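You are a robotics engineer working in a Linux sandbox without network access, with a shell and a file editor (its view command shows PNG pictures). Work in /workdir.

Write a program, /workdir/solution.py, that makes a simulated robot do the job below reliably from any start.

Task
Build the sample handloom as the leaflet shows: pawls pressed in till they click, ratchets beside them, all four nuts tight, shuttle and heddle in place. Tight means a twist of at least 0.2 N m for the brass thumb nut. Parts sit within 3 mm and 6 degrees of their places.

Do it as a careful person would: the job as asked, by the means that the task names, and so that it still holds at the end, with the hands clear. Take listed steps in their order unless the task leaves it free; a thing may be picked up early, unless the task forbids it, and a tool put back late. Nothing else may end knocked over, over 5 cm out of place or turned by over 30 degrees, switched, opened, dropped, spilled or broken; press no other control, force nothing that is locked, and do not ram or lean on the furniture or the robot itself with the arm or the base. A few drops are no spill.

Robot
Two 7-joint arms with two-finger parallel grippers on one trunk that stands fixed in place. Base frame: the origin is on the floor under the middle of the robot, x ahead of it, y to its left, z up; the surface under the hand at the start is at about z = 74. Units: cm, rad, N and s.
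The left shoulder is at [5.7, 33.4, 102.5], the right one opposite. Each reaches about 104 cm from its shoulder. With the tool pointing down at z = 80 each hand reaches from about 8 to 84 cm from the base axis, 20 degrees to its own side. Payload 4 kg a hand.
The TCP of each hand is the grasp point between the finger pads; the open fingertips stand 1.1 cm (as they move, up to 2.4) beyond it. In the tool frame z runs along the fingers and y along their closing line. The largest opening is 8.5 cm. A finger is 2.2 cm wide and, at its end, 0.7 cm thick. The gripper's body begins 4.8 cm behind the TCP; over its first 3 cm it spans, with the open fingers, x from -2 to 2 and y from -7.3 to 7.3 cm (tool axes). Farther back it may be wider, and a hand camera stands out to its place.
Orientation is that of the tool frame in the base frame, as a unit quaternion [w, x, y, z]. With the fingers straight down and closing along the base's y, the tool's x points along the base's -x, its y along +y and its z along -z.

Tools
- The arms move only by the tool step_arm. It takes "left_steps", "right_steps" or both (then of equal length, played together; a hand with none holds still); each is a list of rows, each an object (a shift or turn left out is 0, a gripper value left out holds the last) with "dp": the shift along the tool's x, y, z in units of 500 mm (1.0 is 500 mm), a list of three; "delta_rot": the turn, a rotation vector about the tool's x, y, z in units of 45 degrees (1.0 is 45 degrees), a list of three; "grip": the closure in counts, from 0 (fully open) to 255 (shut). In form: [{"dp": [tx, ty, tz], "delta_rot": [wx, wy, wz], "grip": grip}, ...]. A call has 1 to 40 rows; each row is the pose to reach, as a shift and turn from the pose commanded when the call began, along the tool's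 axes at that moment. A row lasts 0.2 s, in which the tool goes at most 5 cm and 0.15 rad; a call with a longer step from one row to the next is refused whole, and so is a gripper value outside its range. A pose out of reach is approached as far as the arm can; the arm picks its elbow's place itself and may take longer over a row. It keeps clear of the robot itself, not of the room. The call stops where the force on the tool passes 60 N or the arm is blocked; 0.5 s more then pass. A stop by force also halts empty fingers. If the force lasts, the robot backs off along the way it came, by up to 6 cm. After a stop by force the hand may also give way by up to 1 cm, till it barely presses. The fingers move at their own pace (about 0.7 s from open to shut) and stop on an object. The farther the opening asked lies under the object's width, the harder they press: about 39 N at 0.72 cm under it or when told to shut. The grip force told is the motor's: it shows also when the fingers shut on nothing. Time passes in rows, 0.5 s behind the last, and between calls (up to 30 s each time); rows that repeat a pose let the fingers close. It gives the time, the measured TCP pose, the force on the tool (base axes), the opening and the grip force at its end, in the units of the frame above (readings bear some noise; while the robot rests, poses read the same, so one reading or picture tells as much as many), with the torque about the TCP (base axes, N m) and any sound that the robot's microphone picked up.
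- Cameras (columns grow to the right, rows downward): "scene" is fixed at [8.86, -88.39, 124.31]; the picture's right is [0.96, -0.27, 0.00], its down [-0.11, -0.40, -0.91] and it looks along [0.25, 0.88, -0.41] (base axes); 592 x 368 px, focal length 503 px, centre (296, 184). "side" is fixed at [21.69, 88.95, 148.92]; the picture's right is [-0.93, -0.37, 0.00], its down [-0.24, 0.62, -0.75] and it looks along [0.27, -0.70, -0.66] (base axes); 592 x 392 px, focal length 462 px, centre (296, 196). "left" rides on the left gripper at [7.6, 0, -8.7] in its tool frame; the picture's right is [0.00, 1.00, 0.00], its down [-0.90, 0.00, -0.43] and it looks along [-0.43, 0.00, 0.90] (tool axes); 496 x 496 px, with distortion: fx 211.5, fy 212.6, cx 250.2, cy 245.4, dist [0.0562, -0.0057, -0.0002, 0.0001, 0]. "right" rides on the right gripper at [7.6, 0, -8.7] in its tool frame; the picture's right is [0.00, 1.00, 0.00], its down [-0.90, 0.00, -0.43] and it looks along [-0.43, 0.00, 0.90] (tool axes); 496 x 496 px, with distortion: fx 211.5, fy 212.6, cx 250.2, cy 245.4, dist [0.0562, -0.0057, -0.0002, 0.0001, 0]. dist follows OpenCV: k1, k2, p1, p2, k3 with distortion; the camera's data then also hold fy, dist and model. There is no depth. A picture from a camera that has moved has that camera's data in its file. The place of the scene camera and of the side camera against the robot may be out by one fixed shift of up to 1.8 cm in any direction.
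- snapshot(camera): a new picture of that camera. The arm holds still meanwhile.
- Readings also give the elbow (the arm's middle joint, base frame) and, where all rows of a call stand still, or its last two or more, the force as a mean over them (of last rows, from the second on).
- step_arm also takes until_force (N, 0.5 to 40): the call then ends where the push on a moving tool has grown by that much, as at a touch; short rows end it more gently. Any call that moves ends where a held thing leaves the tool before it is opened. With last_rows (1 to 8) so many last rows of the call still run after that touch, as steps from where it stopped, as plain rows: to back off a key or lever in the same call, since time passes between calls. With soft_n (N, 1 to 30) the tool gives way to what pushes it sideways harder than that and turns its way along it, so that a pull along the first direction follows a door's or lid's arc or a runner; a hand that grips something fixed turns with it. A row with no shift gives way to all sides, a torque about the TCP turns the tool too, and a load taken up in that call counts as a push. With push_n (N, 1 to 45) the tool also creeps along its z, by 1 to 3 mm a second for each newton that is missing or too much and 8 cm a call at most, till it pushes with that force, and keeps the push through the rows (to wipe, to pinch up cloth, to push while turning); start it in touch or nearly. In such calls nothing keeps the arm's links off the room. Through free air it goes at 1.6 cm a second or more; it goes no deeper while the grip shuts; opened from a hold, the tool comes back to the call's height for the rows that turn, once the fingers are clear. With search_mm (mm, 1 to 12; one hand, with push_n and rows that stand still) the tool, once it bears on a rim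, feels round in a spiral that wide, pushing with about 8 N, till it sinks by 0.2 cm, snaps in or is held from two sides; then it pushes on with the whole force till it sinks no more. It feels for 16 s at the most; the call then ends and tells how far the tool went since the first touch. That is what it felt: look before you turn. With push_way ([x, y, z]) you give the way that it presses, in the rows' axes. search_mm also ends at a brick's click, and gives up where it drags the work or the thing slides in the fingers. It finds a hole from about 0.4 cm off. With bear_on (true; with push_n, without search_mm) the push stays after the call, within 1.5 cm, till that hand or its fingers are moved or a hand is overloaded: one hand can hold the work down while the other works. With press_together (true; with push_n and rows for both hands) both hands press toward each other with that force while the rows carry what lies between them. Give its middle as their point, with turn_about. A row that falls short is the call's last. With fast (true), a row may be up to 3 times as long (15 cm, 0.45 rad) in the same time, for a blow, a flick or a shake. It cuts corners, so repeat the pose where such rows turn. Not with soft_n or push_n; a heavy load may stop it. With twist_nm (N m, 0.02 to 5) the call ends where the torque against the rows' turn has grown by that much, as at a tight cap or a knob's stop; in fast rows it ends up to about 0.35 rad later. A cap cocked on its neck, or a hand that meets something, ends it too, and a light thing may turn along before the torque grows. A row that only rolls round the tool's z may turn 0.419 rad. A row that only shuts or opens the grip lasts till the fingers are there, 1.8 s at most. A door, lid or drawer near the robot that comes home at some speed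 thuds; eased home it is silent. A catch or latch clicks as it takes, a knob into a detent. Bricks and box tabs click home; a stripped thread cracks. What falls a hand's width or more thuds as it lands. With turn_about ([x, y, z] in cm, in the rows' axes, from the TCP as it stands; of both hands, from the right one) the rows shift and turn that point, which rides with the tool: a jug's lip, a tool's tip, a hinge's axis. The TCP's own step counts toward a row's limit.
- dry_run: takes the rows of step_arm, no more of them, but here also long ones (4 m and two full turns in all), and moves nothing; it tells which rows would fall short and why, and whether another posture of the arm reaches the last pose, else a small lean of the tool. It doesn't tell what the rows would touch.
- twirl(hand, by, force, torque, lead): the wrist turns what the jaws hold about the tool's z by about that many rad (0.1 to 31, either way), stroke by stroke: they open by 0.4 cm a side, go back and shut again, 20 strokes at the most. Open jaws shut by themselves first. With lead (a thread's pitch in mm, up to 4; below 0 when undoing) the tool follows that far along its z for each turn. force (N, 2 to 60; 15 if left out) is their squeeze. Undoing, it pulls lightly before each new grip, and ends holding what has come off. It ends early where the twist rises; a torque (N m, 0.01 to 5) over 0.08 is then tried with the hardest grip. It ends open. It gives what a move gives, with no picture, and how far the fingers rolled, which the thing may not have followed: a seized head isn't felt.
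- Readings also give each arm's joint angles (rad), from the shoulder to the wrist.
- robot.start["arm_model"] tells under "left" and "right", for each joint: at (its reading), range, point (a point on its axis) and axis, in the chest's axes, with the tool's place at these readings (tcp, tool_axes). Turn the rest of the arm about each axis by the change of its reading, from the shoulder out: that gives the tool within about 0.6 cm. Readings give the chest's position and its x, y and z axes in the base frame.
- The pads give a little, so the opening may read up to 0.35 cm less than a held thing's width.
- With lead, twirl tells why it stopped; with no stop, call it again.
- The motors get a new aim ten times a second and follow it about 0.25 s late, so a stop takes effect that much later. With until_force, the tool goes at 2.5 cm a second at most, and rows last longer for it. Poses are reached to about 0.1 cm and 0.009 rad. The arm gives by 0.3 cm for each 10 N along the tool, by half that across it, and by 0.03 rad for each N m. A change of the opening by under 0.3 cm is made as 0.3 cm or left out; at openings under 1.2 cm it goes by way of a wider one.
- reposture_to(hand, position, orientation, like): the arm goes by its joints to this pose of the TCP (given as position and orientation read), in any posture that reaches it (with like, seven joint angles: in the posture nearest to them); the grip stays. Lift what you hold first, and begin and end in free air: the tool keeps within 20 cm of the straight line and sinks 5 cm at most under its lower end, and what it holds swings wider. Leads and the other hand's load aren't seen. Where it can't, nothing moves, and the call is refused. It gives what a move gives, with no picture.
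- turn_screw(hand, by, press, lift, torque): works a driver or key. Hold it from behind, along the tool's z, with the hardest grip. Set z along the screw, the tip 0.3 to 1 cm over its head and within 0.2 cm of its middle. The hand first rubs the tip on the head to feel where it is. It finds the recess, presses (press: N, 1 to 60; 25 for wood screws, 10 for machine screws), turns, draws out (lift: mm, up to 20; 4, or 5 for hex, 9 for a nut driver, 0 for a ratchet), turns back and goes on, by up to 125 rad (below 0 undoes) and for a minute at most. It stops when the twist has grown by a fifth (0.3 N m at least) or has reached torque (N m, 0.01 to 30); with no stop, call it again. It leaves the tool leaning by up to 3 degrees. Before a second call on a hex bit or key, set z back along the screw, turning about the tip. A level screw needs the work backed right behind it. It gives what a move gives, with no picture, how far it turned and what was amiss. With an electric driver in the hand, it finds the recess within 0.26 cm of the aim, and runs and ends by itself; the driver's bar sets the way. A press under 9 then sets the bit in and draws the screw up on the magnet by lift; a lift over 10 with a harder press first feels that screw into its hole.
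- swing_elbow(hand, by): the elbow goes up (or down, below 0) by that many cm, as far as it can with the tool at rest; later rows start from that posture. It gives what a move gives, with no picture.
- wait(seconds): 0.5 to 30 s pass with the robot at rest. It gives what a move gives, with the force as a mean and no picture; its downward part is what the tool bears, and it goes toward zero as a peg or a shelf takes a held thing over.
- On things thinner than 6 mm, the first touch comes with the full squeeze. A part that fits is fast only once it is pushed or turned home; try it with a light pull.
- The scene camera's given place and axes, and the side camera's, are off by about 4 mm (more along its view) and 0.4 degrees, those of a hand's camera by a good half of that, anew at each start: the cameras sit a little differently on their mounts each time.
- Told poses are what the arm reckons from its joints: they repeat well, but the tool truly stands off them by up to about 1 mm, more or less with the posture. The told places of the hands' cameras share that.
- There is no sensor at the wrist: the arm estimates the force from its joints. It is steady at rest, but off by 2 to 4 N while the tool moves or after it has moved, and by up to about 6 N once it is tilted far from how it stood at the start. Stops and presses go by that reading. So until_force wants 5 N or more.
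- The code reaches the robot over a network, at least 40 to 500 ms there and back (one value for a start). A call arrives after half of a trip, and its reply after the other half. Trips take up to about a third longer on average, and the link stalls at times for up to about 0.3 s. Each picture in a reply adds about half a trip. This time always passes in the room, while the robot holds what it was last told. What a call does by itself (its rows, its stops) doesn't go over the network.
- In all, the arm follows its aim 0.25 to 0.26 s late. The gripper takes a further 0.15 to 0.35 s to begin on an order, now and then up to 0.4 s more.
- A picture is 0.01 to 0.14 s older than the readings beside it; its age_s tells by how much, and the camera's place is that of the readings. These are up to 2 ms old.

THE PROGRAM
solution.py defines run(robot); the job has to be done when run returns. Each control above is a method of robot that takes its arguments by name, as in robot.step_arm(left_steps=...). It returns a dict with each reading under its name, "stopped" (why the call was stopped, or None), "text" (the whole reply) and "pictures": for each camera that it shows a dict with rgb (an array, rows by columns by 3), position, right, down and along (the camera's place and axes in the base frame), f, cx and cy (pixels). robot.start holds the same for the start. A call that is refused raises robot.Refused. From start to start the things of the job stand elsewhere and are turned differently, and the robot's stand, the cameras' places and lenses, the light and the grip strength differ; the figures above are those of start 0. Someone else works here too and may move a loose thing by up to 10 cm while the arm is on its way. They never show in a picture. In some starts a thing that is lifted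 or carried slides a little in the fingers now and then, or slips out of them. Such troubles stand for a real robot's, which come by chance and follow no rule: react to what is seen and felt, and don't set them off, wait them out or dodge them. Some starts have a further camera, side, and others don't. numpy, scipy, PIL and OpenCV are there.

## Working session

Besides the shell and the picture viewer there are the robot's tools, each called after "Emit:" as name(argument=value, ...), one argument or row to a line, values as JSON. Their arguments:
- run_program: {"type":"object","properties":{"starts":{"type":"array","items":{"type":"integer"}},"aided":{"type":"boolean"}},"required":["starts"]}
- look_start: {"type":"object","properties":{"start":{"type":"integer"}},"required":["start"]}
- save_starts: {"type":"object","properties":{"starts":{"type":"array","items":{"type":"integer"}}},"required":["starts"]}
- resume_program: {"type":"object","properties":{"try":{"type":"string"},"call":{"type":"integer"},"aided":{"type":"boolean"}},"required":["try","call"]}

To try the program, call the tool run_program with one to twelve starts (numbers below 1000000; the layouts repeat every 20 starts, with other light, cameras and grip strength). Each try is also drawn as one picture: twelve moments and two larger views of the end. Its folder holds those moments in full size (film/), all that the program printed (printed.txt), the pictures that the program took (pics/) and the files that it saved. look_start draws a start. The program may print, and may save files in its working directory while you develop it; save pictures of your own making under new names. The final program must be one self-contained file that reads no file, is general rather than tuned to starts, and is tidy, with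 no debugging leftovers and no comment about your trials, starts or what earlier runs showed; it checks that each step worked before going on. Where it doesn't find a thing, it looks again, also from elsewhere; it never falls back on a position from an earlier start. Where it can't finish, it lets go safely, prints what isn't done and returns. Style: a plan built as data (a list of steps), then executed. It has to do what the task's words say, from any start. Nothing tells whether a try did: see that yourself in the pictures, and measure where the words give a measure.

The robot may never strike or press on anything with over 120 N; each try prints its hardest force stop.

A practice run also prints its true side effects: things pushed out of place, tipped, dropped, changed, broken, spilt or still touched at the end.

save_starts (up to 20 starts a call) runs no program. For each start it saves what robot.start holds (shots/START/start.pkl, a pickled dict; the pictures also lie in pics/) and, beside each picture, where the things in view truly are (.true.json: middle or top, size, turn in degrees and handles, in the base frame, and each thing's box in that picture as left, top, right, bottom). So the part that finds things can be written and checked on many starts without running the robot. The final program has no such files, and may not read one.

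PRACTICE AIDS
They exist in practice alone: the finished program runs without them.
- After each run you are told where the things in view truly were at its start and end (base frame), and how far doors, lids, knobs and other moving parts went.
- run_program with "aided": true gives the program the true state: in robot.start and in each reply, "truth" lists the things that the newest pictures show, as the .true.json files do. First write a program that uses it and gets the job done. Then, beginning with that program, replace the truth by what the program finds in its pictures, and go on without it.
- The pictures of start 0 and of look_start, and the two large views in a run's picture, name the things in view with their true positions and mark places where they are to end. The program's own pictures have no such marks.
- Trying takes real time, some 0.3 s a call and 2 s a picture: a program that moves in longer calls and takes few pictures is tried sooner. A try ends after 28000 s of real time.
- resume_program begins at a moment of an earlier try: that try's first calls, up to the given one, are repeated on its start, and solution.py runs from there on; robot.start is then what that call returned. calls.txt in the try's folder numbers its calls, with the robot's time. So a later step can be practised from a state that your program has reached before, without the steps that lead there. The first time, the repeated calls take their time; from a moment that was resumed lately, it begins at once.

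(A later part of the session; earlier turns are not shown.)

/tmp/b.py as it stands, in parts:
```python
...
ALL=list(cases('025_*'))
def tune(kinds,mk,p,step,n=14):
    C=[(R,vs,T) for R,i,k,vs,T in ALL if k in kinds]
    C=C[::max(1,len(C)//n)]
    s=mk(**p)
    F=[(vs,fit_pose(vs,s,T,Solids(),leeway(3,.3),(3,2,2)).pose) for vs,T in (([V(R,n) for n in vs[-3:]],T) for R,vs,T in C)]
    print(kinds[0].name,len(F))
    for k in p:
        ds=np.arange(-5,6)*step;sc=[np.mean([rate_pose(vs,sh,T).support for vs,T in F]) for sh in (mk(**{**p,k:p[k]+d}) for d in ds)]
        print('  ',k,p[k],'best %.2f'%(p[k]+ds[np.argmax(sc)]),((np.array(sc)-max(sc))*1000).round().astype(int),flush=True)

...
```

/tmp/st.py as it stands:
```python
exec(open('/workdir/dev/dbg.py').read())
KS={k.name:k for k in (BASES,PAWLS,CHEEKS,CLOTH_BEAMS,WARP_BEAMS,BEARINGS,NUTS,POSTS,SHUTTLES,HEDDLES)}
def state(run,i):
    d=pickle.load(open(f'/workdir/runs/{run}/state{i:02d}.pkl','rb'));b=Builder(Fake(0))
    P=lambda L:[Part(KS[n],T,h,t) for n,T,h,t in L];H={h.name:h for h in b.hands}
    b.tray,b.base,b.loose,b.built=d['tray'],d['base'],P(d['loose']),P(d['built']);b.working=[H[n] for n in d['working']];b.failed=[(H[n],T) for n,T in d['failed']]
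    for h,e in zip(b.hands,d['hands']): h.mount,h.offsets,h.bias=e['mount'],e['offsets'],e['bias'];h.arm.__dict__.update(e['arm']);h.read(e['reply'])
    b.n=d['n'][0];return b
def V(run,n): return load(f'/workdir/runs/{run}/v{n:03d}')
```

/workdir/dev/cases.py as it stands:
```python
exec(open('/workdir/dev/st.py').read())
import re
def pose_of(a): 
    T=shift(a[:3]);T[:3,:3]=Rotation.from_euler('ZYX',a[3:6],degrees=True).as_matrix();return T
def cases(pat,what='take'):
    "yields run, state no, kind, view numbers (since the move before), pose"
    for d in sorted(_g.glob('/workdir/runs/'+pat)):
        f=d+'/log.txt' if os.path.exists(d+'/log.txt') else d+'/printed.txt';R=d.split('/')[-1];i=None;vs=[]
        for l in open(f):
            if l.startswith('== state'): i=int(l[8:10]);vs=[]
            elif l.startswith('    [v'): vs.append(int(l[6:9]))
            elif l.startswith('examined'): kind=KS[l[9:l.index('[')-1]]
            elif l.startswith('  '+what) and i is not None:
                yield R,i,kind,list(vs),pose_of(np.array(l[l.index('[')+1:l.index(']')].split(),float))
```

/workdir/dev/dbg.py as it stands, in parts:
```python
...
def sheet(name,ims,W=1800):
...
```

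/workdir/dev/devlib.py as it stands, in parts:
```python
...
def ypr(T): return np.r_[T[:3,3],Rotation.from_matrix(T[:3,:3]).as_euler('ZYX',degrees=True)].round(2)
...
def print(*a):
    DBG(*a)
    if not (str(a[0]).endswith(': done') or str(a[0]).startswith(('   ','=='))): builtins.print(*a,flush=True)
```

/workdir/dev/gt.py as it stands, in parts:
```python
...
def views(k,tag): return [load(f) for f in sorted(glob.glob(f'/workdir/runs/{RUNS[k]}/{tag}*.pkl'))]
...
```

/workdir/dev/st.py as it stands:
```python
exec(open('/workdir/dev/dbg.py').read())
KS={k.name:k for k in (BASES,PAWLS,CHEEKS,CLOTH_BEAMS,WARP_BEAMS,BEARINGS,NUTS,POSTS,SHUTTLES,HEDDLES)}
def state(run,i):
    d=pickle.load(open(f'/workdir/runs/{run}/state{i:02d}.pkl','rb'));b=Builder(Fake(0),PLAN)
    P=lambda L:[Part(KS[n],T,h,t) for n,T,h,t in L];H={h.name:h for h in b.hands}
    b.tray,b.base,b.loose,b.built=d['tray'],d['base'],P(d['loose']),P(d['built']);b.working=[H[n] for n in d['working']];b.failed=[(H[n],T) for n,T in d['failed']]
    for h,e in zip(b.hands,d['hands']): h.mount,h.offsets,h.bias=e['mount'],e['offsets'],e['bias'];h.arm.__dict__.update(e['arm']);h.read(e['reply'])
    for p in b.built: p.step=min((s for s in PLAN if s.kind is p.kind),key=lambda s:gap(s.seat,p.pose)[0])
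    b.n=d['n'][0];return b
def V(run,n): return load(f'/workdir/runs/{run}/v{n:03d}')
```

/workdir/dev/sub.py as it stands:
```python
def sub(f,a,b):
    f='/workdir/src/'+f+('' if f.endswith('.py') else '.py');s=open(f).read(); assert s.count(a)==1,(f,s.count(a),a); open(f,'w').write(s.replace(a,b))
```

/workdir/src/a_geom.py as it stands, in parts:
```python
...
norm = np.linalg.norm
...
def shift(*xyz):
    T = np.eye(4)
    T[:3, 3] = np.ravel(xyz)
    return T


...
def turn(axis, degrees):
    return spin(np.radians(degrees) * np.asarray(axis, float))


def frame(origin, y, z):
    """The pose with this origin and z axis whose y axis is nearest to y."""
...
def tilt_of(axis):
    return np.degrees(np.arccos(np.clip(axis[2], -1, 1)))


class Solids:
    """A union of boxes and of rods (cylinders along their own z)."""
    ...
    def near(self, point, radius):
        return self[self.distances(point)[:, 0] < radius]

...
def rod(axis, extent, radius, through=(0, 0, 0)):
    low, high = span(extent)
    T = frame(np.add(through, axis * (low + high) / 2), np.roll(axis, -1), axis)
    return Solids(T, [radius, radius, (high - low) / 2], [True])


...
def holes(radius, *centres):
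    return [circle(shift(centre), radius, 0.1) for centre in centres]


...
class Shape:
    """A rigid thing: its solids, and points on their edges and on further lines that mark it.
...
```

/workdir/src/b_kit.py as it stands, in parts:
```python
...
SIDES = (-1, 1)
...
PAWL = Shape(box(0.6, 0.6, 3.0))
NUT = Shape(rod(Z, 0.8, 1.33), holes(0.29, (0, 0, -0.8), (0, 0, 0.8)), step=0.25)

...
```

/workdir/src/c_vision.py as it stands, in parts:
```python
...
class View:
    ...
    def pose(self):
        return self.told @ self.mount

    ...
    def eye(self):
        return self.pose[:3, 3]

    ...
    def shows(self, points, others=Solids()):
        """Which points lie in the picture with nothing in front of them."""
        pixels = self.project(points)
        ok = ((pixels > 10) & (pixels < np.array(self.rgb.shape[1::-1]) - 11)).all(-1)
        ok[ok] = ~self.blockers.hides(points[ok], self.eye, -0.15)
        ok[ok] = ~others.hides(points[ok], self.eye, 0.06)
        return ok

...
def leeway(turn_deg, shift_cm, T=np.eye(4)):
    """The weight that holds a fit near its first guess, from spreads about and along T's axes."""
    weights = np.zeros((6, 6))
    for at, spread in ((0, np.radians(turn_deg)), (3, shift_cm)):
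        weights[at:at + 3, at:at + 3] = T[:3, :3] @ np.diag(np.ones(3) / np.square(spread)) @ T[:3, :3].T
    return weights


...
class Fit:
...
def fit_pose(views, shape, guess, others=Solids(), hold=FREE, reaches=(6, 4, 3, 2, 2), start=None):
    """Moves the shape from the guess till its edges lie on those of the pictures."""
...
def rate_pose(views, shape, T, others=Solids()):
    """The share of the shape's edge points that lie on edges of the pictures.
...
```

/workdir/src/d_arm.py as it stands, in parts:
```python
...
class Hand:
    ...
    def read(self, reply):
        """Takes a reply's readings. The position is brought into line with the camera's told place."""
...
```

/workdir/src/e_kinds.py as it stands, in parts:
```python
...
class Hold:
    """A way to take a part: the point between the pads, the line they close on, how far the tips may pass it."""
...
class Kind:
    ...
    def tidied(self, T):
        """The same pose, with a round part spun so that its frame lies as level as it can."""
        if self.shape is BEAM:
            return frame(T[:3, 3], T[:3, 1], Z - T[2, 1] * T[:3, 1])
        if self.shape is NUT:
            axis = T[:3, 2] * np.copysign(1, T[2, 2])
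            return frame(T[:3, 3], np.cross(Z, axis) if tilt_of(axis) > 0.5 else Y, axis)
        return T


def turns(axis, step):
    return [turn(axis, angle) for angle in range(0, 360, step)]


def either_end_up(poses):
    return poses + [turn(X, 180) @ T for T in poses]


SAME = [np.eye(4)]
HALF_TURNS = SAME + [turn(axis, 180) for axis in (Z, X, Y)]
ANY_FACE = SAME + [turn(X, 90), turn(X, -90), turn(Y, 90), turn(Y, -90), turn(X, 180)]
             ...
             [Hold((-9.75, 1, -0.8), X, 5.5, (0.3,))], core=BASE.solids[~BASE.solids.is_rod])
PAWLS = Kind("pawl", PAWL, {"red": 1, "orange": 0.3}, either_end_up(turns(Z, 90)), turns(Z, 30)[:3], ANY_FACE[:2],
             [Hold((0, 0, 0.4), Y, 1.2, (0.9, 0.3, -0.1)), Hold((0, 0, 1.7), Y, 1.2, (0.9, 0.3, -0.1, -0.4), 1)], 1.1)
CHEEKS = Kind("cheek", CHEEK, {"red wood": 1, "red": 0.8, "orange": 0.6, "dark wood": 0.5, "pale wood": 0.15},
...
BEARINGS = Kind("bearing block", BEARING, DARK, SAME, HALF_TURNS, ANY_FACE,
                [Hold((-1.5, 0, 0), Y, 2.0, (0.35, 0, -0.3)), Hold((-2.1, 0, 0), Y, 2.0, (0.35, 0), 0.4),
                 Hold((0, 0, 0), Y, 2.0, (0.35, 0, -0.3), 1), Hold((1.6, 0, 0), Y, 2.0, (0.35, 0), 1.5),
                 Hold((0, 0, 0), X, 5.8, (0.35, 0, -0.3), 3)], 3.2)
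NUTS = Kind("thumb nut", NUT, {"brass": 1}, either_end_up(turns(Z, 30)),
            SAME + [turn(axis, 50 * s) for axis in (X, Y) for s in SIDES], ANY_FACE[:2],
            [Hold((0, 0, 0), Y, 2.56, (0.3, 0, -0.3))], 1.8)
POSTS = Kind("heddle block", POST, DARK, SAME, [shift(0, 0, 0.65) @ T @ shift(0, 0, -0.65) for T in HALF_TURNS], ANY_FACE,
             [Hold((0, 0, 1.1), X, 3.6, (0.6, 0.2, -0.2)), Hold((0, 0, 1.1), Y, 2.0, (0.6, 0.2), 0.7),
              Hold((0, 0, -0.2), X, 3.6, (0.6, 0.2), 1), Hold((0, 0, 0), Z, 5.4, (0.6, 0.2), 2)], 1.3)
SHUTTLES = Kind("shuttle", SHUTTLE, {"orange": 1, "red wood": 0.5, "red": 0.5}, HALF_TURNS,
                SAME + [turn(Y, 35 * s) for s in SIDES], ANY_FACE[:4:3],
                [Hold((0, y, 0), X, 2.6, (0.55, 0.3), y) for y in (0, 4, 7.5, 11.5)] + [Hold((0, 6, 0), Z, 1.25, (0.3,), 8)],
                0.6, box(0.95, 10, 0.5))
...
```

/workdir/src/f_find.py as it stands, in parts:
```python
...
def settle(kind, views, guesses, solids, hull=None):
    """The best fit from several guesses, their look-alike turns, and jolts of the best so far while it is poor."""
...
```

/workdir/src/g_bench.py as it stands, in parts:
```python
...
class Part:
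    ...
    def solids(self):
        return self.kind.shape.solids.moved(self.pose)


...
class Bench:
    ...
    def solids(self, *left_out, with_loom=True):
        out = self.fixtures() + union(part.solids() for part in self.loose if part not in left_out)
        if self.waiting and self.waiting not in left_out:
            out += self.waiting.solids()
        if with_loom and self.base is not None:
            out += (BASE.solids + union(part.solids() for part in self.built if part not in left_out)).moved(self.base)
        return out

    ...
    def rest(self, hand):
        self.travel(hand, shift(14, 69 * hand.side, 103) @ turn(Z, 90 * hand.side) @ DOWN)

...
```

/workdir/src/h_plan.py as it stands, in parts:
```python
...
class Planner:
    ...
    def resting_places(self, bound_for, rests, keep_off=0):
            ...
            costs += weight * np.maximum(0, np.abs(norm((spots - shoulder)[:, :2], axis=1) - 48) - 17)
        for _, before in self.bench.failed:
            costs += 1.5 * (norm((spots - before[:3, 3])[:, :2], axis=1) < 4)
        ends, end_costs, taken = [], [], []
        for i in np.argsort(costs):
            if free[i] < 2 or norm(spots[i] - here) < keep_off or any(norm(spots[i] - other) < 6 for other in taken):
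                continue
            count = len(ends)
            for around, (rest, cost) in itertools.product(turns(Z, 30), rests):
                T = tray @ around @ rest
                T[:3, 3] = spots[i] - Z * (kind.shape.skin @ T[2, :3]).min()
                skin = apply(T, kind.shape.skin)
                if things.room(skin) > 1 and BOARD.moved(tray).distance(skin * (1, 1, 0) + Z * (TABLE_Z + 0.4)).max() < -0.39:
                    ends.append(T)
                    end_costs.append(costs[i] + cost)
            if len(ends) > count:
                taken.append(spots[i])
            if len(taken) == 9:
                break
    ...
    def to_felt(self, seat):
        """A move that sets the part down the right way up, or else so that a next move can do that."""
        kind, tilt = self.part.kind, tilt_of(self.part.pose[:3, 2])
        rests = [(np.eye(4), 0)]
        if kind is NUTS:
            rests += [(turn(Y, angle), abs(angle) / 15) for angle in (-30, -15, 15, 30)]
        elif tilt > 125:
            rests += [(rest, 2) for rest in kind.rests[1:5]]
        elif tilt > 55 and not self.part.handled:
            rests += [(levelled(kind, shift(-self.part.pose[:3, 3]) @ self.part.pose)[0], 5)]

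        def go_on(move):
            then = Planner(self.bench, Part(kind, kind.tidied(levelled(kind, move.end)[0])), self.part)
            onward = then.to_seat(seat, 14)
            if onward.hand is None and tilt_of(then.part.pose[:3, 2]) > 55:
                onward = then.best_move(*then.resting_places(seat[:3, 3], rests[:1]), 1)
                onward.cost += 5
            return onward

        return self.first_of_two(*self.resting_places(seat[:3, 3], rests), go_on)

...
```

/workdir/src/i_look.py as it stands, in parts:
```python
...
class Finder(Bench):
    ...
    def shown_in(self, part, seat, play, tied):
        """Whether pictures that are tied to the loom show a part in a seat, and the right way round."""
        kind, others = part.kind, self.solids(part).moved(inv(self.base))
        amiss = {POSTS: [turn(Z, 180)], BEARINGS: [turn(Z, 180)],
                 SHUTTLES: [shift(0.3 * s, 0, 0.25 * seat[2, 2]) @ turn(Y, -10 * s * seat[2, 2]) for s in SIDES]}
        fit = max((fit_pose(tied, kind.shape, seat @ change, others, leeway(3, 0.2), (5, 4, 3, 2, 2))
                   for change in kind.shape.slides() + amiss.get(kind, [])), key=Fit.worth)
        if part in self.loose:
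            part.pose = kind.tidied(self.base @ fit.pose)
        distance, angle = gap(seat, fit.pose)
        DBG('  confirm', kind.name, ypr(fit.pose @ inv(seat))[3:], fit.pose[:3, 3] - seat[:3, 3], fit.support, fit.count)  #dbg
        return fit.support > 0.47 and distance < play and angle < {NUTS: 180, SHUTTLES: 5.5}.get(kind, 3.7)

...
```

View /workdir/v/nut.png

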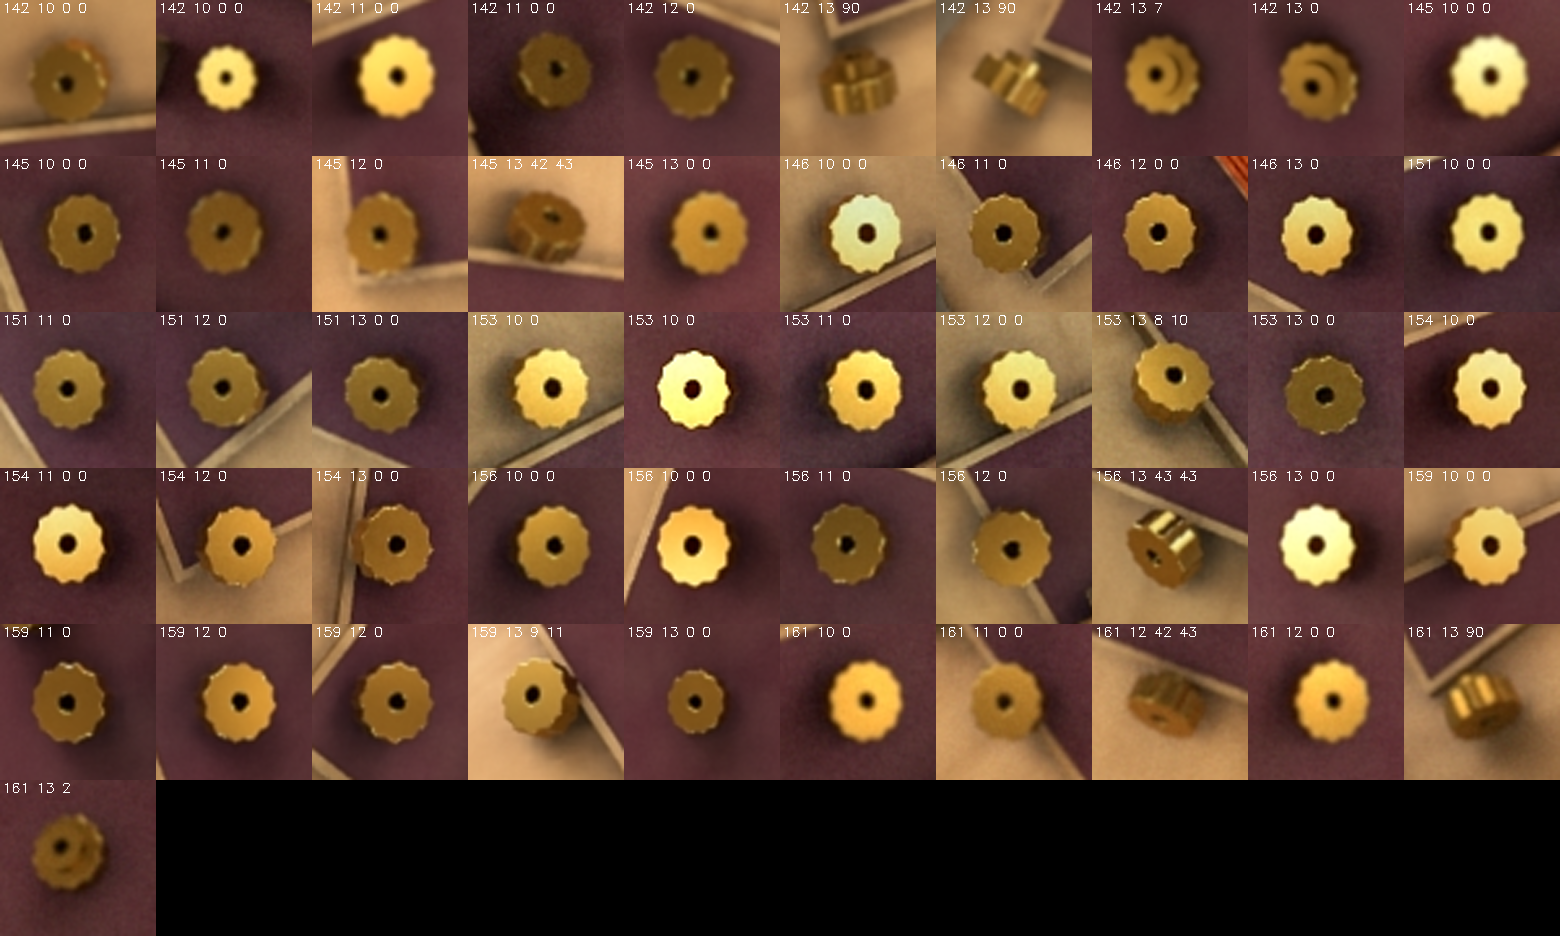

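View /workdir/v/leaflet.png

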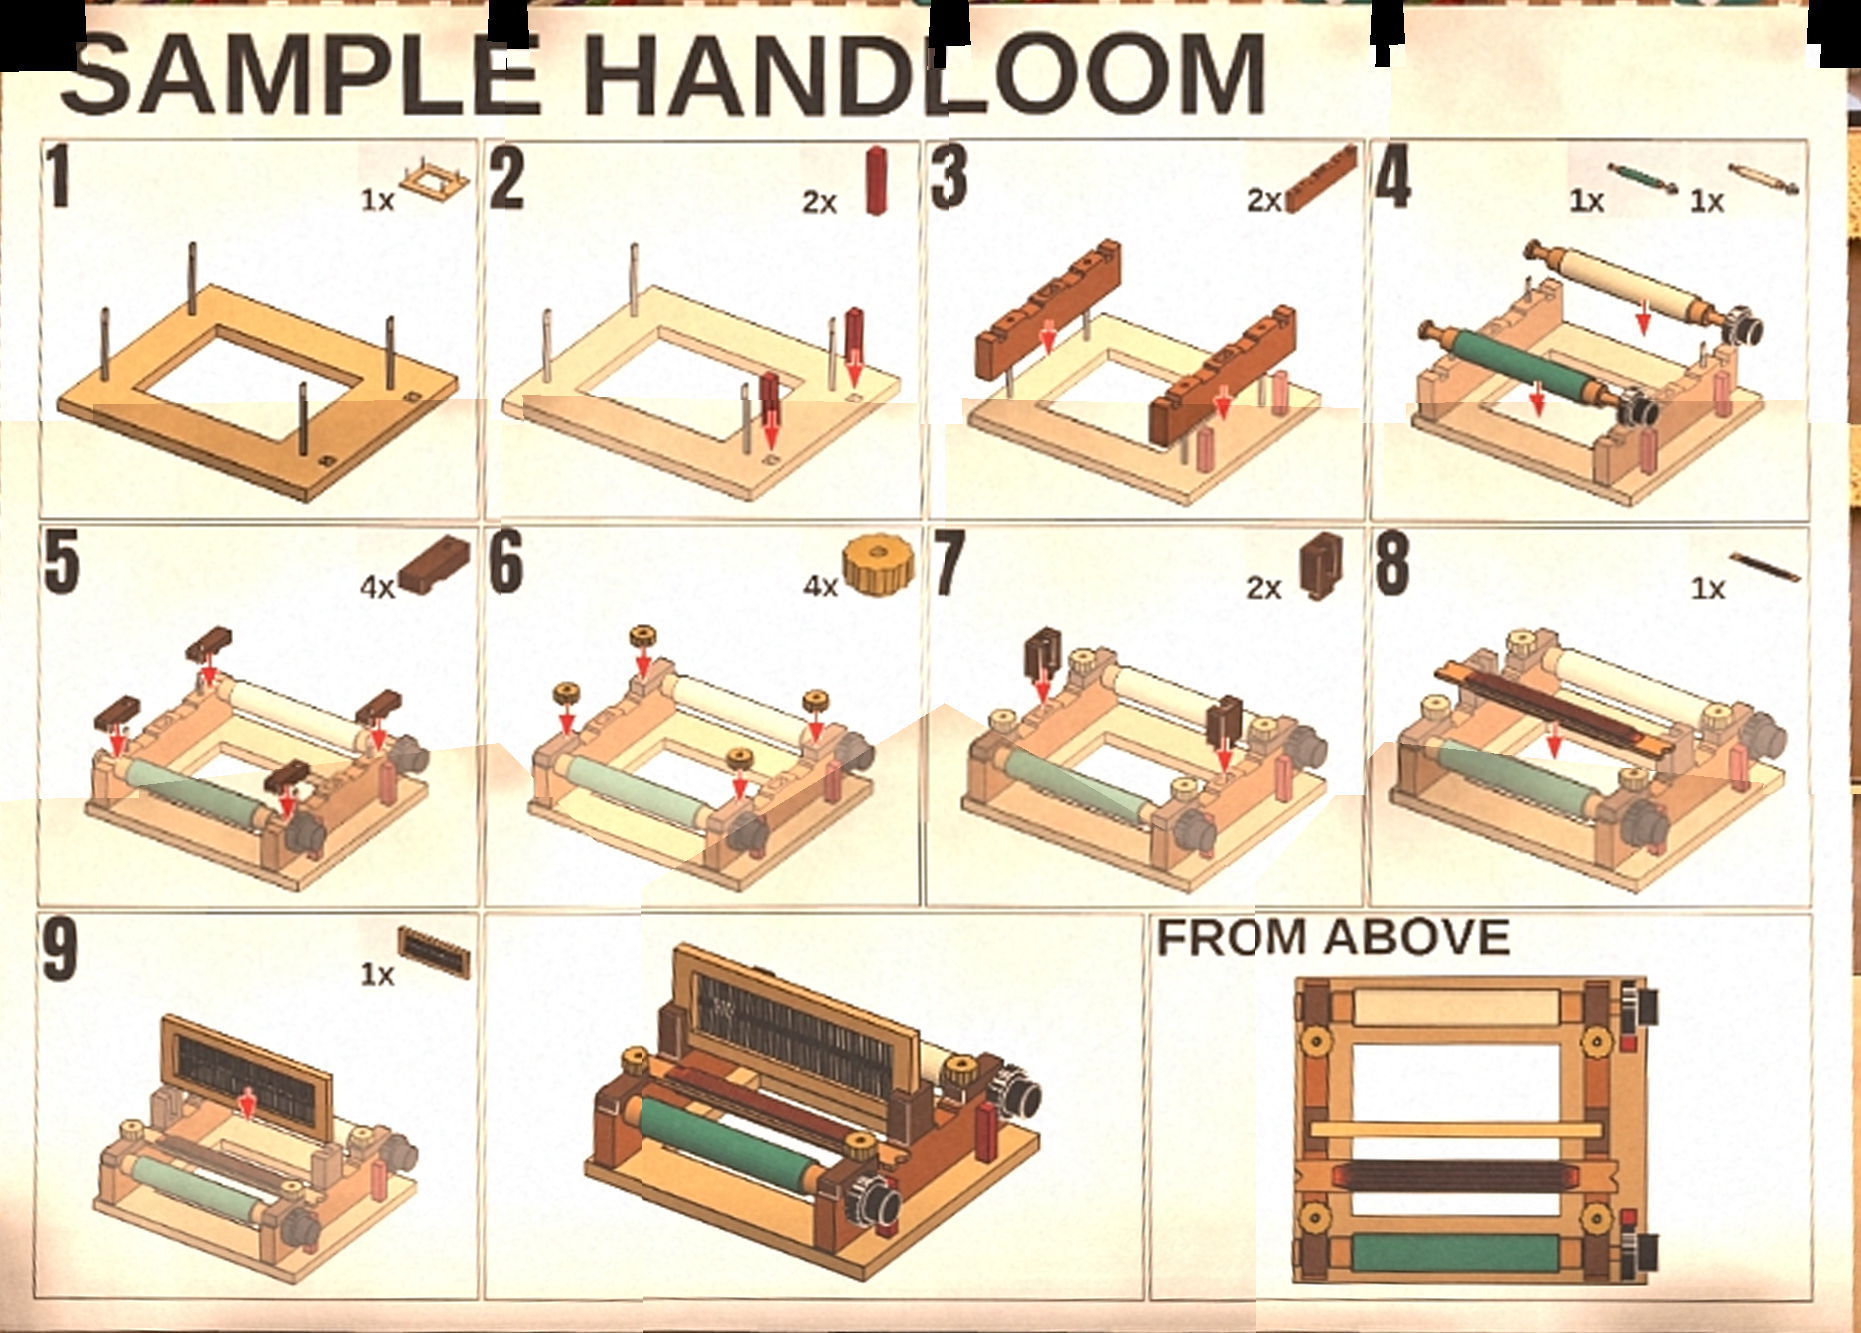

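```bash
cd /workdir; python3 - <<'E'
s=open('/tmp/b.py').read()
s=s[:s.index('def tune')]+'''
mk=lambda r,z,R:Shape(rod(Z,(z,0.8),R)+rod(Z,(-0.8,z),r), holes(0.29, (0, 0, -0.8), (0, 0, 0.8)), step=0.25)
p=dict(r=.7,z=-.3,R=1.33);s=mk(**p);F=[]
for R,i,k,vs,T in ALL:
    if k is NUTS and R[-3:] in('142','161') and i==13:
        vs=[V(R,n) for n in vs[-3:]]
        fits=[fit_pose(vs,s,T@f@shift(0,0,dz),Solids(),leeway(5,.3),(5,3,2,2)) for f in (np.eye(4),turn(X,180)) for dz in (-.5,0,.5)]
        print(R,ypr(T),[(round(f.support,2),f.count) for f in fits]);b=max(fits,key=Fit.worth);print('   ',ypr(b.pose));F.append((vs,b.pose))
for k in p:
    ds=np.arange(-5,6)*.04;sc=[np.mean([rate_pose(vs,sh,T).support for vs,T in F]) for sh in (mk(**{**p,k:p[k]+d}) for d in ds)]
    print('  ',k,p[k],'best %.2f'%(p[k]+ds[np.argmax(sc)]),((np.array(sc)-max(sc))*1000).round().astype(int),flush=True)
'''
open('/tmp/c.py','w').write(s)
E
OMP_NUM_THREADS=1 python3 -W ignore /tmp/c.py; grep -n "pawl" runs/018_start34/printed.txt | cut -c1-130 | head -20; grep -l "pawl slipped" runs/*/log.txt runs/*/printed.txt
```

```text
025_start142 [ 79.92 -37.72  75.4   -2.79 -90.     0.  ] [(np.float64(0.49), 253), (np.float64(0.33), 253), (np.float64(0.33), 253), (np.float64(0.29), 265), (np.float64(0.66), 272), (np.float64(0.3), 245)]
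    [ 79.94 -37.72  75.43 175.53 -89.22  -1.08]
025_start142 [ 79.91 -37.92  75.27 173.78  90.     0.  ] [(np.float64(0.61), 242), (np.float64(0.37), 211), (np.float64(0.33), 246), (np.float64(0.33), 251), (np.float64(0.69), 281), (np.float64(0.35), 255)]
    [ 79.92 -37.93  75.26  -6.14  88.87   0.05]
025_start142 [ 61.59 -16.92  75.25 154.32  -7.4   -0.86] [(np.float64(0.64), 225), (np.float64(0.66), 225), (np.float64(0.6), 225), (np.float64(0.61), 315), (np.float64(0.64), 314), (np.float64(0.49), 314)]
    [ 61.63 -16.94  75.53 154.26   0.3  179.88]
025_start142 [ 61.39 -16.47  75.1  -30.     0.   180.  ] [(np.float64(0.66), 314), (np.float64(0.65), 314), (np.float64(0.39), 313), (np.float64(0.63), 225), (np.float64(0.65), 225), (np.float64(0.56), 225)]
    [  61.4   -16.48   75.61  -30.     -1.76 -179.71]
025_start161 [ 60.5  -46.53  75.3  173.2   90.     0.  ] [(np.float64(0.6), 261), (np.float64(0.45), 229), (np.float64(0.38), 254), (np.float64(0.38), 254), (np.float64(0.7), 252), (np.float64(0.37), 265)]
    [ 60.49 -46.54  75.25  -6.99  89.22   0.07]
025_start161 [  41.83  -28.67   75.01 -144.59   -2.09 -179.36] [(np.float64(0.67), 300), (np.float64(0.66), 299), (np.float64(0.4), 299), (np.float64(0.66), 216), (np.float64(0.68), 216), (np.float64(0.57), 214)]
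    [  41.82  -28.66   75.48 -144.58   -4.19  178.61]
   r 0.7 best 0.74 [-36 -37 -31 -25 -13  -3   0 -14 -33 -55 -71]
   z -0.3 best -0.30 [-92 -78 -57 -32 -12   0  -2 -15 -32 -49 -61]
   R 1.33 best 1.33 [-206 -190 -162 -107  -39    0  -29 -111 -208 -276 -316]
19:found pawl [32.49 -10.42 77.85 -1.61 -0.01 0] 0.70
20:found pawl [32.41 -4.42 77.8 -90.72 0 0] 0.69
64:examined pawl [32.42 -4.34 77.79 -92.33 -0.08 -0.77] 0.78 2
65:move back pawl right True 0.08 [32.46 -4.34 81.04 87.67 0.08 -179.23] [56.59 -11.67 81.55 90.22 0 -180] (0 0 1.70) 2.60
83:Stopped: the back pawl is in its place, but did not go home. Not done: back pawl, front pawl, left cheek, right cheek, warp bea
runs/020_start43/log.txt
runs/021_start75/log.txt
runs/020_start43/printed.txt
runs/021_start75/printed.txt
```

```bash
cd /workdir; python3 - <<'E'
exec(open('/workdir/dev/sub.py').read())
sub('b_kit','NUT = Shape(rod(Z, 0.8, 1.33), holes','NUT = Shape(rod(Z, (-0.3, 0.8), 1.33) + rod(Z, (-0.8, -0.3), 0.73), holes')
sub('e_kinds','''            axis = T[:3, 2] * np.copysign(1, T[2, 2])
            return frame(T[:3, 3], np.cross(Z, axis) if tilt_of(axis) > 0.5 else Y, axis)''','''            return frame(T[:3, 3], np.cross(Z, T[:3, 2]) if norm(T[:2, 2]) > 0.01 else Y, T[:3, 2])''')
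sub('e_kinds','''either_end_up(turns(Z, 30)),
            SAME + [turn(axis, 50 * s) for axis in (X, Y) for s in SIDES], ANY_FACE[:2],
            [Hold((0, 0, 0), Y, 2.56, (0.3, 0, -0.3))], 1.8)''','''turns(Z, 30),
            turns(X, 180) + [shift(0, 0, 0.5) @ turn(X, 180)] + [turn(axis, 50 * s) for axis in (X, Y) for s in SIDES],
            turns(Y, 90)[:3], [Hold((0, 0, 0.25), Y, 2.56, (0.55, 0.25, -0.05)), Hold((0, 0, -0.53), Y, 2.56, (0.6,), 3)], 1.8)''')
sub('e_kinds','''def either_end_up(poses):
    return poses + [turn(X, 180) @ T for T in poses]


''','')
sub('e_kinds','''either_end_up(turns(Z, 90)), turns(Z, 30)[:3], ANY_FACE[:2],
             [Hold''','''[flip @ T for flip in turns(X, 180) for T in turns(Z, 90)],
             turns(Z, 30)[:3], ANY_FACE[:2], [Hold''')
sub('h_plan','''        elif tilt > 125:
            rests += [(rest, 2) for rest in kind.rests[1:5]]''','''        if tilt > 125:
            rests += [(rest, 2) for rest in kind.rests if abs(rest[2, 2]) < 0.5]''')
sub('i_look','''amiss = {POSTS: [turn(Z, 180)], BEARINGS: [turn(Z, 180)],''','''amiss = {POSTS: [turn(Z, 180)], BEARINGS: [turn(Z, 180)], NUTS: [turn(X, 180)],''')
sub('i_look','{NUTS: 180, SHUTTLES','{NUTS: 15, SHUTTLES')
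E
grep -n "^PAWLS" -A3 src/e_kinds.py
cat > /tmp/a.py <<'E'
exec(open('/workdir/dev/cases.py').read())
ims=[]
for pat in ('020_start43','021_start75','025_start151'):
  for R,i,k,vs,T in cases(pat):
    if k is PAWLS:
        print(R,i,ypr(T))
        if abs(T[2,2])<.7:
          for n in vs[-3:]: ims.append(raw(V(R,n),3,T[:3,3],55))
sheet('nut',ims[:10],1700)
E
python3 -W ignore /tmp/a.py
```

```text
63:PAWLS = Kind("pawl", PAWL, {"red": 1, "orange": 0.3}, [flip @ T for flip in turns(X, 180) for T in turns(Z, 90)],
64-             turns(Z, 30)[:3], ANY_FACE[:2], [Hold((0, 0, 0.4), Y, 1.2, (0.9, 0.3, -0.1)), Hold((0, 0, 1.7), Y, 1.2, (0.9, 0.3, -0.1, -0.4), 1)], 1.1)
65-CHEEKS = Kind("cheek", CHEEK, {"red wood": 1, "red": 0.8, "orange": 0.6, "dark wood": 0.5, "pale wood": 0.15},
66-              turns(Z, 180), HALF_TURNS[::2], ANY_FACE[:2],
020_start43 0 [ 32.75 -10.54  77.94   0.64  -7.12   0.23]
020_start43 0 [ 33.25 -10.97  79.51  94.89   0.     0.  ]
020_start43 1 [32.34 -4.51 77.97 87.85  0.    0.  ]
021_start75 0 [47.41 -0.48 77.95 91.05  0.    0.01]
021_start75 1 [ 47.42   5.51  77.98 -88.83   0.     0.  ]
021_start75 1 [ 47.45   5.48  77.99 -87.69   0.     0.  ]
025_start151 0 [ 27.48  -9.43  77.97 -89.86   0.19   3.39]
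025_start151 1 [ 27.36 -15.45  77.9   91.14   0.     0.  ]Traceback (most recent call last):
  File "/tmp/a.py", line 9, in <module>
    sheet('nut',ims[:10],1700)
    ~~~~~^^^^^^^^^^^^^^^^^^^^^
  File "<string>", line 30, in sheet
ValueError: max() iterable argument is empty
```

View /workdir/v/nut.png

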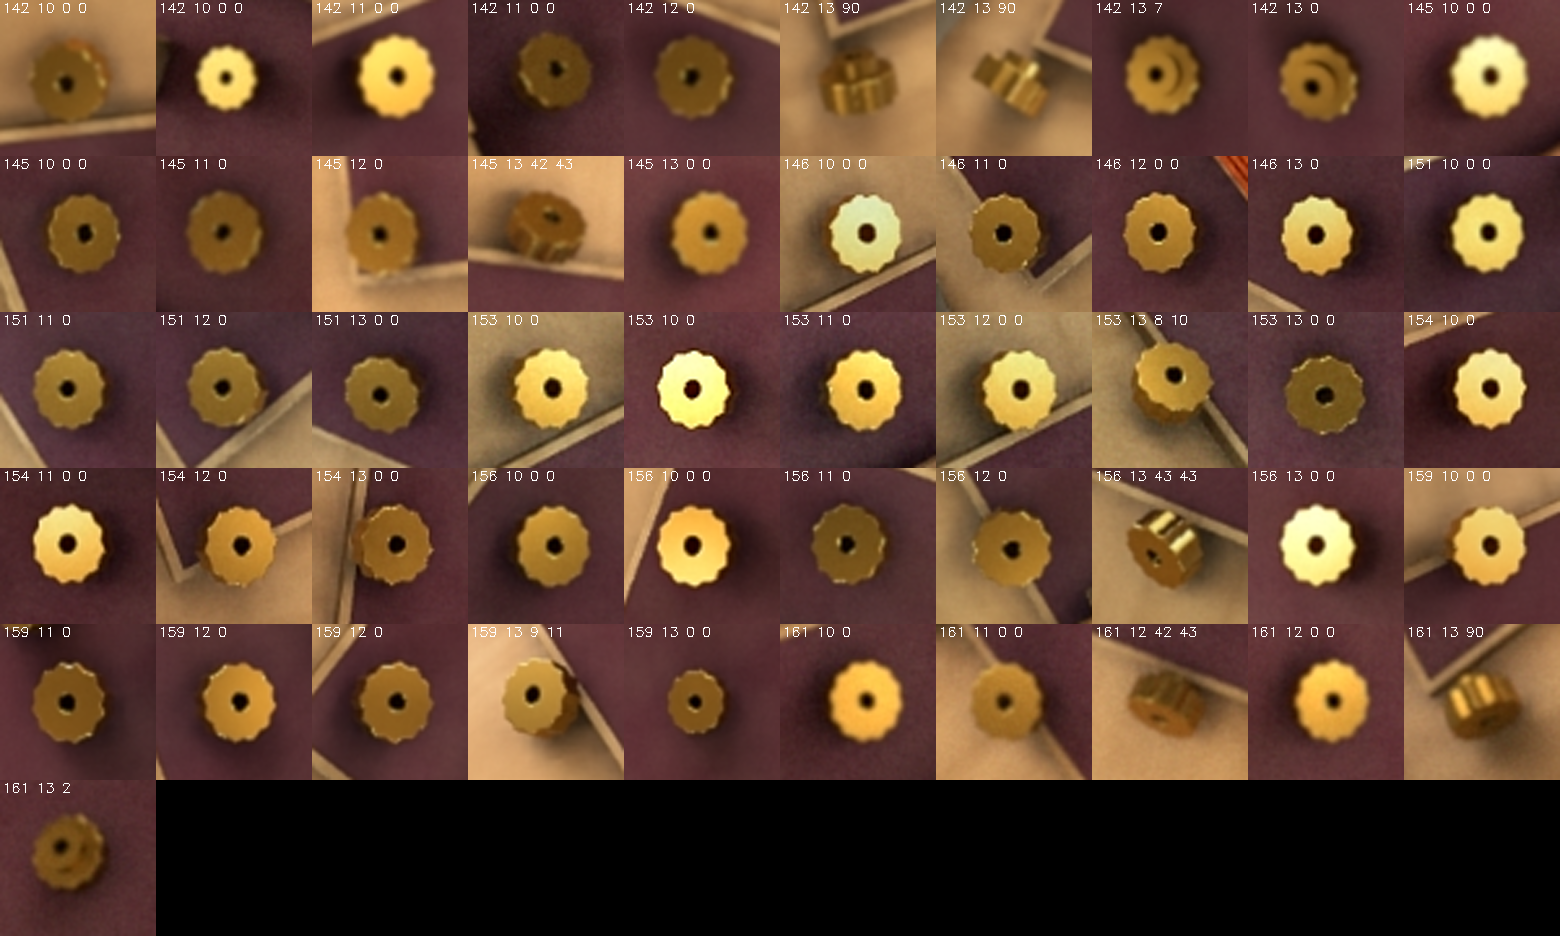

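```bash
cd /workdir; cat > /tmp/a.py <<'E'
exec(open('/workdir/dev/cases.py').read())
ims=[]
R,i,k,vs,T=[c for c in cases('020_start43') if c[2] is PAWLS][1]
for n in vs[-7:]:
    v=V(R,n)
    if v.shows(T[None,:3,3])[0]: ims.append(raw(v,4,T[:3,3],38))
L=cv2.imread('v/leaflet.png');ims=ims[-4:]+[cv2.resize(L[140:220,840:916],(289,304),interpolation=cv2.INTER_CUBIC)]
sheet('pawl',ims,1700)
E
python3 -W ignore /tmp/a.py; cat dev/drill.py
```

```text
# practice: a short plan, with each long part let fall once on its way
PLAN[:]=[s for s in PLAN if not s.kind.small or s.kind is POSTS]
_play=Hand.play;_D={}
def play(s,poses,opening=None,**o):
    b=_G.get('b');held=b and b.held
    if held and held.trace is not None and s is b.hand and not held.kind.small and not o and b.to_do:
        if 'rng' not in _D: _D['rng']=np.random.default_rng(int(abs(b.tray[1,3])*1e4))
        name=b.to_do[0].name
        if name not in _D: _D[name]=_D['rng'].uniform(2,32) if _D['rng'].random()<ODDS.get(held.kind.name,0) else 1e9
        at=s.pose
        for k,T in enumerate(poses):
            _D[name]-=gap(at,T)[0];at=T
            if _D[name]<0 and k<len(poses)-1:
                _D[name]=1e9;DBG('DROP',ypr(T@held.pose))
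                _play(s,poses[:k+1]);_play(s,poses[k+1:k+3],held.width+1.2);s.grip(0)
                return 'left the tool'
    return _play(s,poses,opening,**o)
Hand.play=play
ODDS={'cheek':0.7,'heddle':0.8,'warp beam':0.5,'cloth beam':0.5,'shuttle':0.6}
```

View /workdir/v/pawl.png

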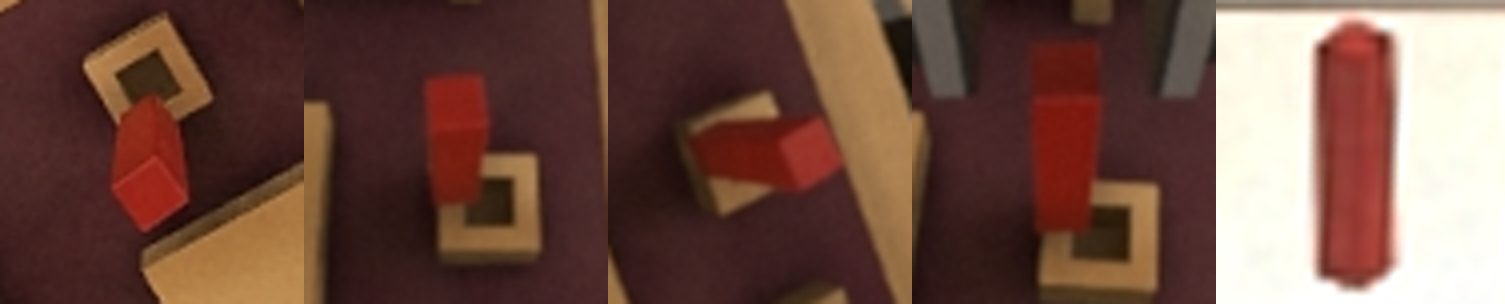

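```bash
cd /workdir; cat dev/t_survey.py; (time OMP_NUM_THREADS=1 timeout 560 python3 -W ignore dev/t_survey.py '025_*' nut -v) 2>&1 | grep -v '^     \|^  hunt' | cut -c1-170 | tail -60
```

```text
exec(open('/workdir/dev/cases.py').read());exec(open('/workdir/dev/gt.py').read())
def survey_views(R):
    f=f'/workdir/runs/{R}/log.txt';f=f if os.path.exists(f) else f'/workdir/runs/{R}/printed.txt'
    b=state(R,0);out={};vs=[];H={h.name:h for h in b.hands}
    for l in open(f):
        if l.startswith('    [v'): vs.append(int(l[6:9]))
        if l.startswith('calibrated'):
            n=l.split()[1];k=vs[-1];out[n]=[V(R,i) for i in range(k-3,k+1+len(SWEEPS[n]))]
            for i,v in enumerate(out[n]):
                v.mount=H[n].mount
                if i<4: v.told[:3,3]+=H[n].bias
            if n=='left': break
    b.base=b.tray.copy();b.loose=[];return b,out
def judge(kind,T,G):
    g=min([g for g in G if g[1] is kind.shape],key=lambda g:gap(g[2],T)[0]);d=gap(g[2],T)[0];a=min(gap(g[2]@t,T)[1] for t in kind.twins)
    good=(d<0.7 or kind is NUTS and d>4) and (kind is NUTS and d>4 or ((a<4 or kind is NUTS and a<9) if g[3]<3 else min(abs(tilt_of(T[:3,2]*s)-g[3]) for s in ((1,-1) if kind is NUTS else (1,)))<6))
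    return '' if good else '!%s %.2f/%.0f t%.0f~%d '%(kind.name[:9],d,a,tilt_of(T[:3,2]),g[3])
if __name__=='__main__' and 'lib' not in globals():
  DEBUG='-v' in sys.argv;only=[a for a in sys.argv[2:] if a!='-v']
  for d in sorted(_g.glob('/workdir/runs/'+sys.argv[1])):
    R=d.split('/')[-1];k=int(R.split('start')[1])%20;b,VS=survey_views(R);G=gt(k);o=[];t0=time.process_time()
    def DBG(*a): global last;last.append(a[-1])
    for hand in b.hands[::-1]:
        for wanted in map(list,GROUPS[hand.name]):
            if only and not any(x in wanted[0].name for x in only): continue
            n=len(b.loose);last=[];b.collect(wanted,VS[hand.name],apply(b.tray,(0,30*hand.side,0)),np.array((30,28,0)))
            o.append(' '.join(judge(p.kind,p.pose,G)+('%.2f'%s)[1:] for p,s in zip(b.loose[n:],last))+''.join(' MISSING '+w.name for w in wanted))
    print(R,' | '.join(o),'%.0fs'%(time.process_time()-t0),flush=True)
025_start142 .67 .78 .73 .60 7s
025_start145 .75 .73 .76 !thumb nut 0.22/90 t90~44 .46 6s
025_start146 .84 .84 .82 .77 4s
025_start151 .79 .80 .75 .79 4s
025_start153 .84 .79 .80 !thumb nut 0.09/0 t0~10 .76 4s
025_start154 .83 .77 .82 .81 4s
025_start156 .72 .73 .79 !thumb nut 0.25/144 t144~43 .60 7s
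025_start159 .77 .81 .72 .81 4s
025_start161 .73 .60 .79 !thumb nut 0.60/180 t180~46 .49 10s

real	0m50.658s
user	0m49.787s
sys	0m0.240s
```

```bash
cd /workdir; python3 - <<'E'
exec(open('/workdir/dev/sub.py').read())
sub('e_kinds','''            turns(Y, 90)[:3], [Hold((0, 0, 0.25)''','''            [turn(Y, angle) for angle in (0, 90, 180, 43)],
            [Hold((0, 0, 0.25)''')
sub('e_kinds','''             turns(Z, 30)[:3], ANY_FACE[:2], [Hold((0, 0, 0.4)''','''             turns(Z, 30)[:3], ANY_FACE[:2],
             [Hold((0, 0, 0.4)''')
sub('h_plan','''[(turn(Y, angle), abs(angle) / 15) for angle in (-30, -15, 15, 30)]''','''[(turn(Y, 15 * s), 1) for s in SIDES]''')
E
sed -i 's/min(abs(tilt_of(T\[:3,2\]\*s)-g\[3\]) for s in ((1,-1) if kind is NUTS else (1,)))/abs(tilt_of(T[:3,2])-g[3])/' dev/t_survey.py
(time OMP_NUM_THREADS=1 timeout 560 python3 -W ignore dev/t_survey.py '02[015]_*' nut ) 2>&1 | cut -c1-170 | tail -40
cat > dev/t_nut.py <<'E'
"close-up nut fits from right and wrong first guesses"
exec(open('/workdir/dev/cases.py').read())
rng=np.random.default_rng(0)
for R,i,k,vs,T in cases(sys.argv[1]):
    if k is not NUTS: continue
    b=state(R,i);views=[V(R,n) for n in vs[-3:-1]]
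    if not all(v.shows(T[None,:3,3])[0] for v in views): continue
    odd=2<tilt_of(T[:3,2])<178 or T[2,3]<75.3 and T[2,3]>75.0
    if not odd and rng.random()>0.15: continue
    b.loose=[p for p in b.loose if norm(p.pose[:3,3]-T[:3,3])>1.5];sol=b.solids().near(T[:3,3],30);o=[]
    for g in (np.eye(4),turn(X,180),turn(X,47),turn(Y,-45),turn(Y,100),turn(X,-135)):
        f=settle(NUTS,views,[T@g],sol);o.append('%3.0f %.2f %.1f'%(tilt_of(f.pose[:3,2]),f.support,f.pose[2,3]))
    tr=[e['tilt'] for e in views[-1].d['truth'] or [] if 'nut' in e['name'] and norm(np.array(e['centre'])-T[:3,3])<1]
    print(R[-3:],i,tr,' | '.join(o),flush=True)
E
OMP_NUM_THREADS=1 timeout 400 python3 -W ignore dev/t_nut.py '025_*'
```

```text
020_start42 .79 .80 .80 .56 8s
020_start43 .78 .79 .73 .73 6s
020_start45 .78 .76 .79 .65 4s
020_start51 .73 .79 .79 .79 4s
020_start54 .83 .84 .81 .80 4s
020_start56 .82 .85 .84 .76 4s
020_start57 .77 .70 .71 .75 5s
020_start59 .81 .77 .74 !thumb nut 0.22/0 t0~11 .76 4s
020_start66 .73 .65 .74 .66 5s
021_start61 .85 .72 .77 .70 4s
021_start64 .80 .78 .74 .75 4s
021_start67 .70 .71 .81 !thumb nut 0.18/0 t0~10 .76 4s
021_start68 .63 .70 .66 .71 7s
021_start69 .77 .80 .85 .83 4s
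021_start72 .75 .77 .78 .72 4s
021_start73 .85 .85 .78 .82 4s
021_start75 .85 .82 .85 .79 4s
021_start78 .72 .77 .76 .79 4s
025_start142 .67 .79 .73 .60 7s
025_start145 .75 .73 .76 .55 7s
025_start146 .84 .84 .83 .77 4s
025_start151 .79 .80 .75 .79 4s
025_start153 .84 .79 .81 !thumb nut 0.10/0 t0~10 .76 4s
025_start154 .83 .78 .82 .81 4s
025_start156 .72 .73 .78 .75 4s
025_start159 .77 .81 .72 .80 4s
025_start161 .73 .60 .79 !thumb nut 0.60/180 t180~46 .49 9s

real	2m19.681s
user	2m16.712s
sys	0m0.420s
142 11 [0]   0 0.74 75.6 |   0 0.74 75.6 |   0 0.73 75.5 |   0 0.72 75.6 |   0 0.72 75.6 |   0 0.73 75.6
142 11 [0]   0 0.73 75.6 |   0 0.73 75.6 |   0 0.72 75.6 |   0 0.72 75.6 | 180 0.45 76.1 |   0 0.72 75.6
142 13 []  90 0.66 75.5 |  90 0.66 75.5 | 134 0.45 75.7 | 133 0.41 74.8 | 131 0.47 75.4 |  90 0.66 75.5
142 13 []  90 0.75 75.2 |  90 0.75 75.2 | 180 0.35 75.5 |  61 0.61 75.8 |  90 0.74 75.2 |  90 0.75 75.2
142 13 [] 180 0.66 75.5 | 180 0.66 75.5 | 180 0.65 75.5 | 180 0.65 75.5 | 180 0.66 75.5 | 180 0.66 75.5
142 13 [] 180 0.65 75.6 | 180 0.65 75.6 | 180 0.66 75.6 | 180 0.65 75.6 | 180 0.66 75.6 | 180 0.64 75.6
145 13 [43]  43 0.74 75.0 |  43 0.74 75.0 |  43 0.74 75.0 |  43 0.74 75.0 | 138 0.48 75.5 | 141 0.50 75.3
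146 11 []   0 0.81 75.5 |   0 0.81 75.5 |   0 0.81 75.5 |   0 0.81 75.5 |   0 0.81 75.5 |   0 0.80 75.5
146 13 []   0 0.77 75.5 |   0 0.76 75.5 |   0 0.76 75.5 |   0 0.77 75.5 |   0 0.77 75.5 |   0 0.77 75.5
153 11 []   0 0.77 75.5 |   0 0.76 75.5 |   0 0.77 75.5 |   0 0.77 75.5 |   0 0.77 75.5 |   0 0.76 75.5
153 12 [0]   0 0.76 74.6 |   0 0.76 74.6 |   0 0.76 74.6 |   0 0.77 74.6 |   0 0.75 74.7 |   0 0.77 74.6
153 13 [10]   0 0.68 74.9 |   0 0.67 74.9 |  11 0.80 74.8 |  10 0.79 74.8 |   0 0.68 74.9 |  12 0.81 74.8
156 13 [43]  43 0.77 75.0 |  43 0.76 75.0 |  43 0.76 75.0 |  43 0.77 75.0 | 129 0.52 75.2 |  43 0.75 75.0
159 10 [0]   0 0.76 75.6 |   0 0.76 75.6 |   0 0.77 75.6 |   0 0.78 75.6 |   0 0.76 75.6 |   0 0.76 75.6
159 13 [11]  10 0.81 74.8 |   9 0.80 74.9 |   9 0.80 74.9 |  10 0.81 74.9 |  10 0.82 74.8 |  10 0.82 74.8
161 12 [43]  43 0.75 75.2 |  43 0.74 75.2 |  43 0.74 75.2 |  43 0.75 75.2 | 110 0.50 75.5 |  43 0.74 75.2
161 13 []  90 0.69 75.2 |  90 0.69 75.2 | 143 0.49 75.5 |  90 0.69 75.2 |  90 0.68 75.2 |  90 0.69 75.2
161 13 [] 180 0.68 75.5 | 180 0.68 75.5 | 180 0.68 75.5 | 180 0.68 75.5 | 180 0.68 75.5 | 180 0.68 75.5
```

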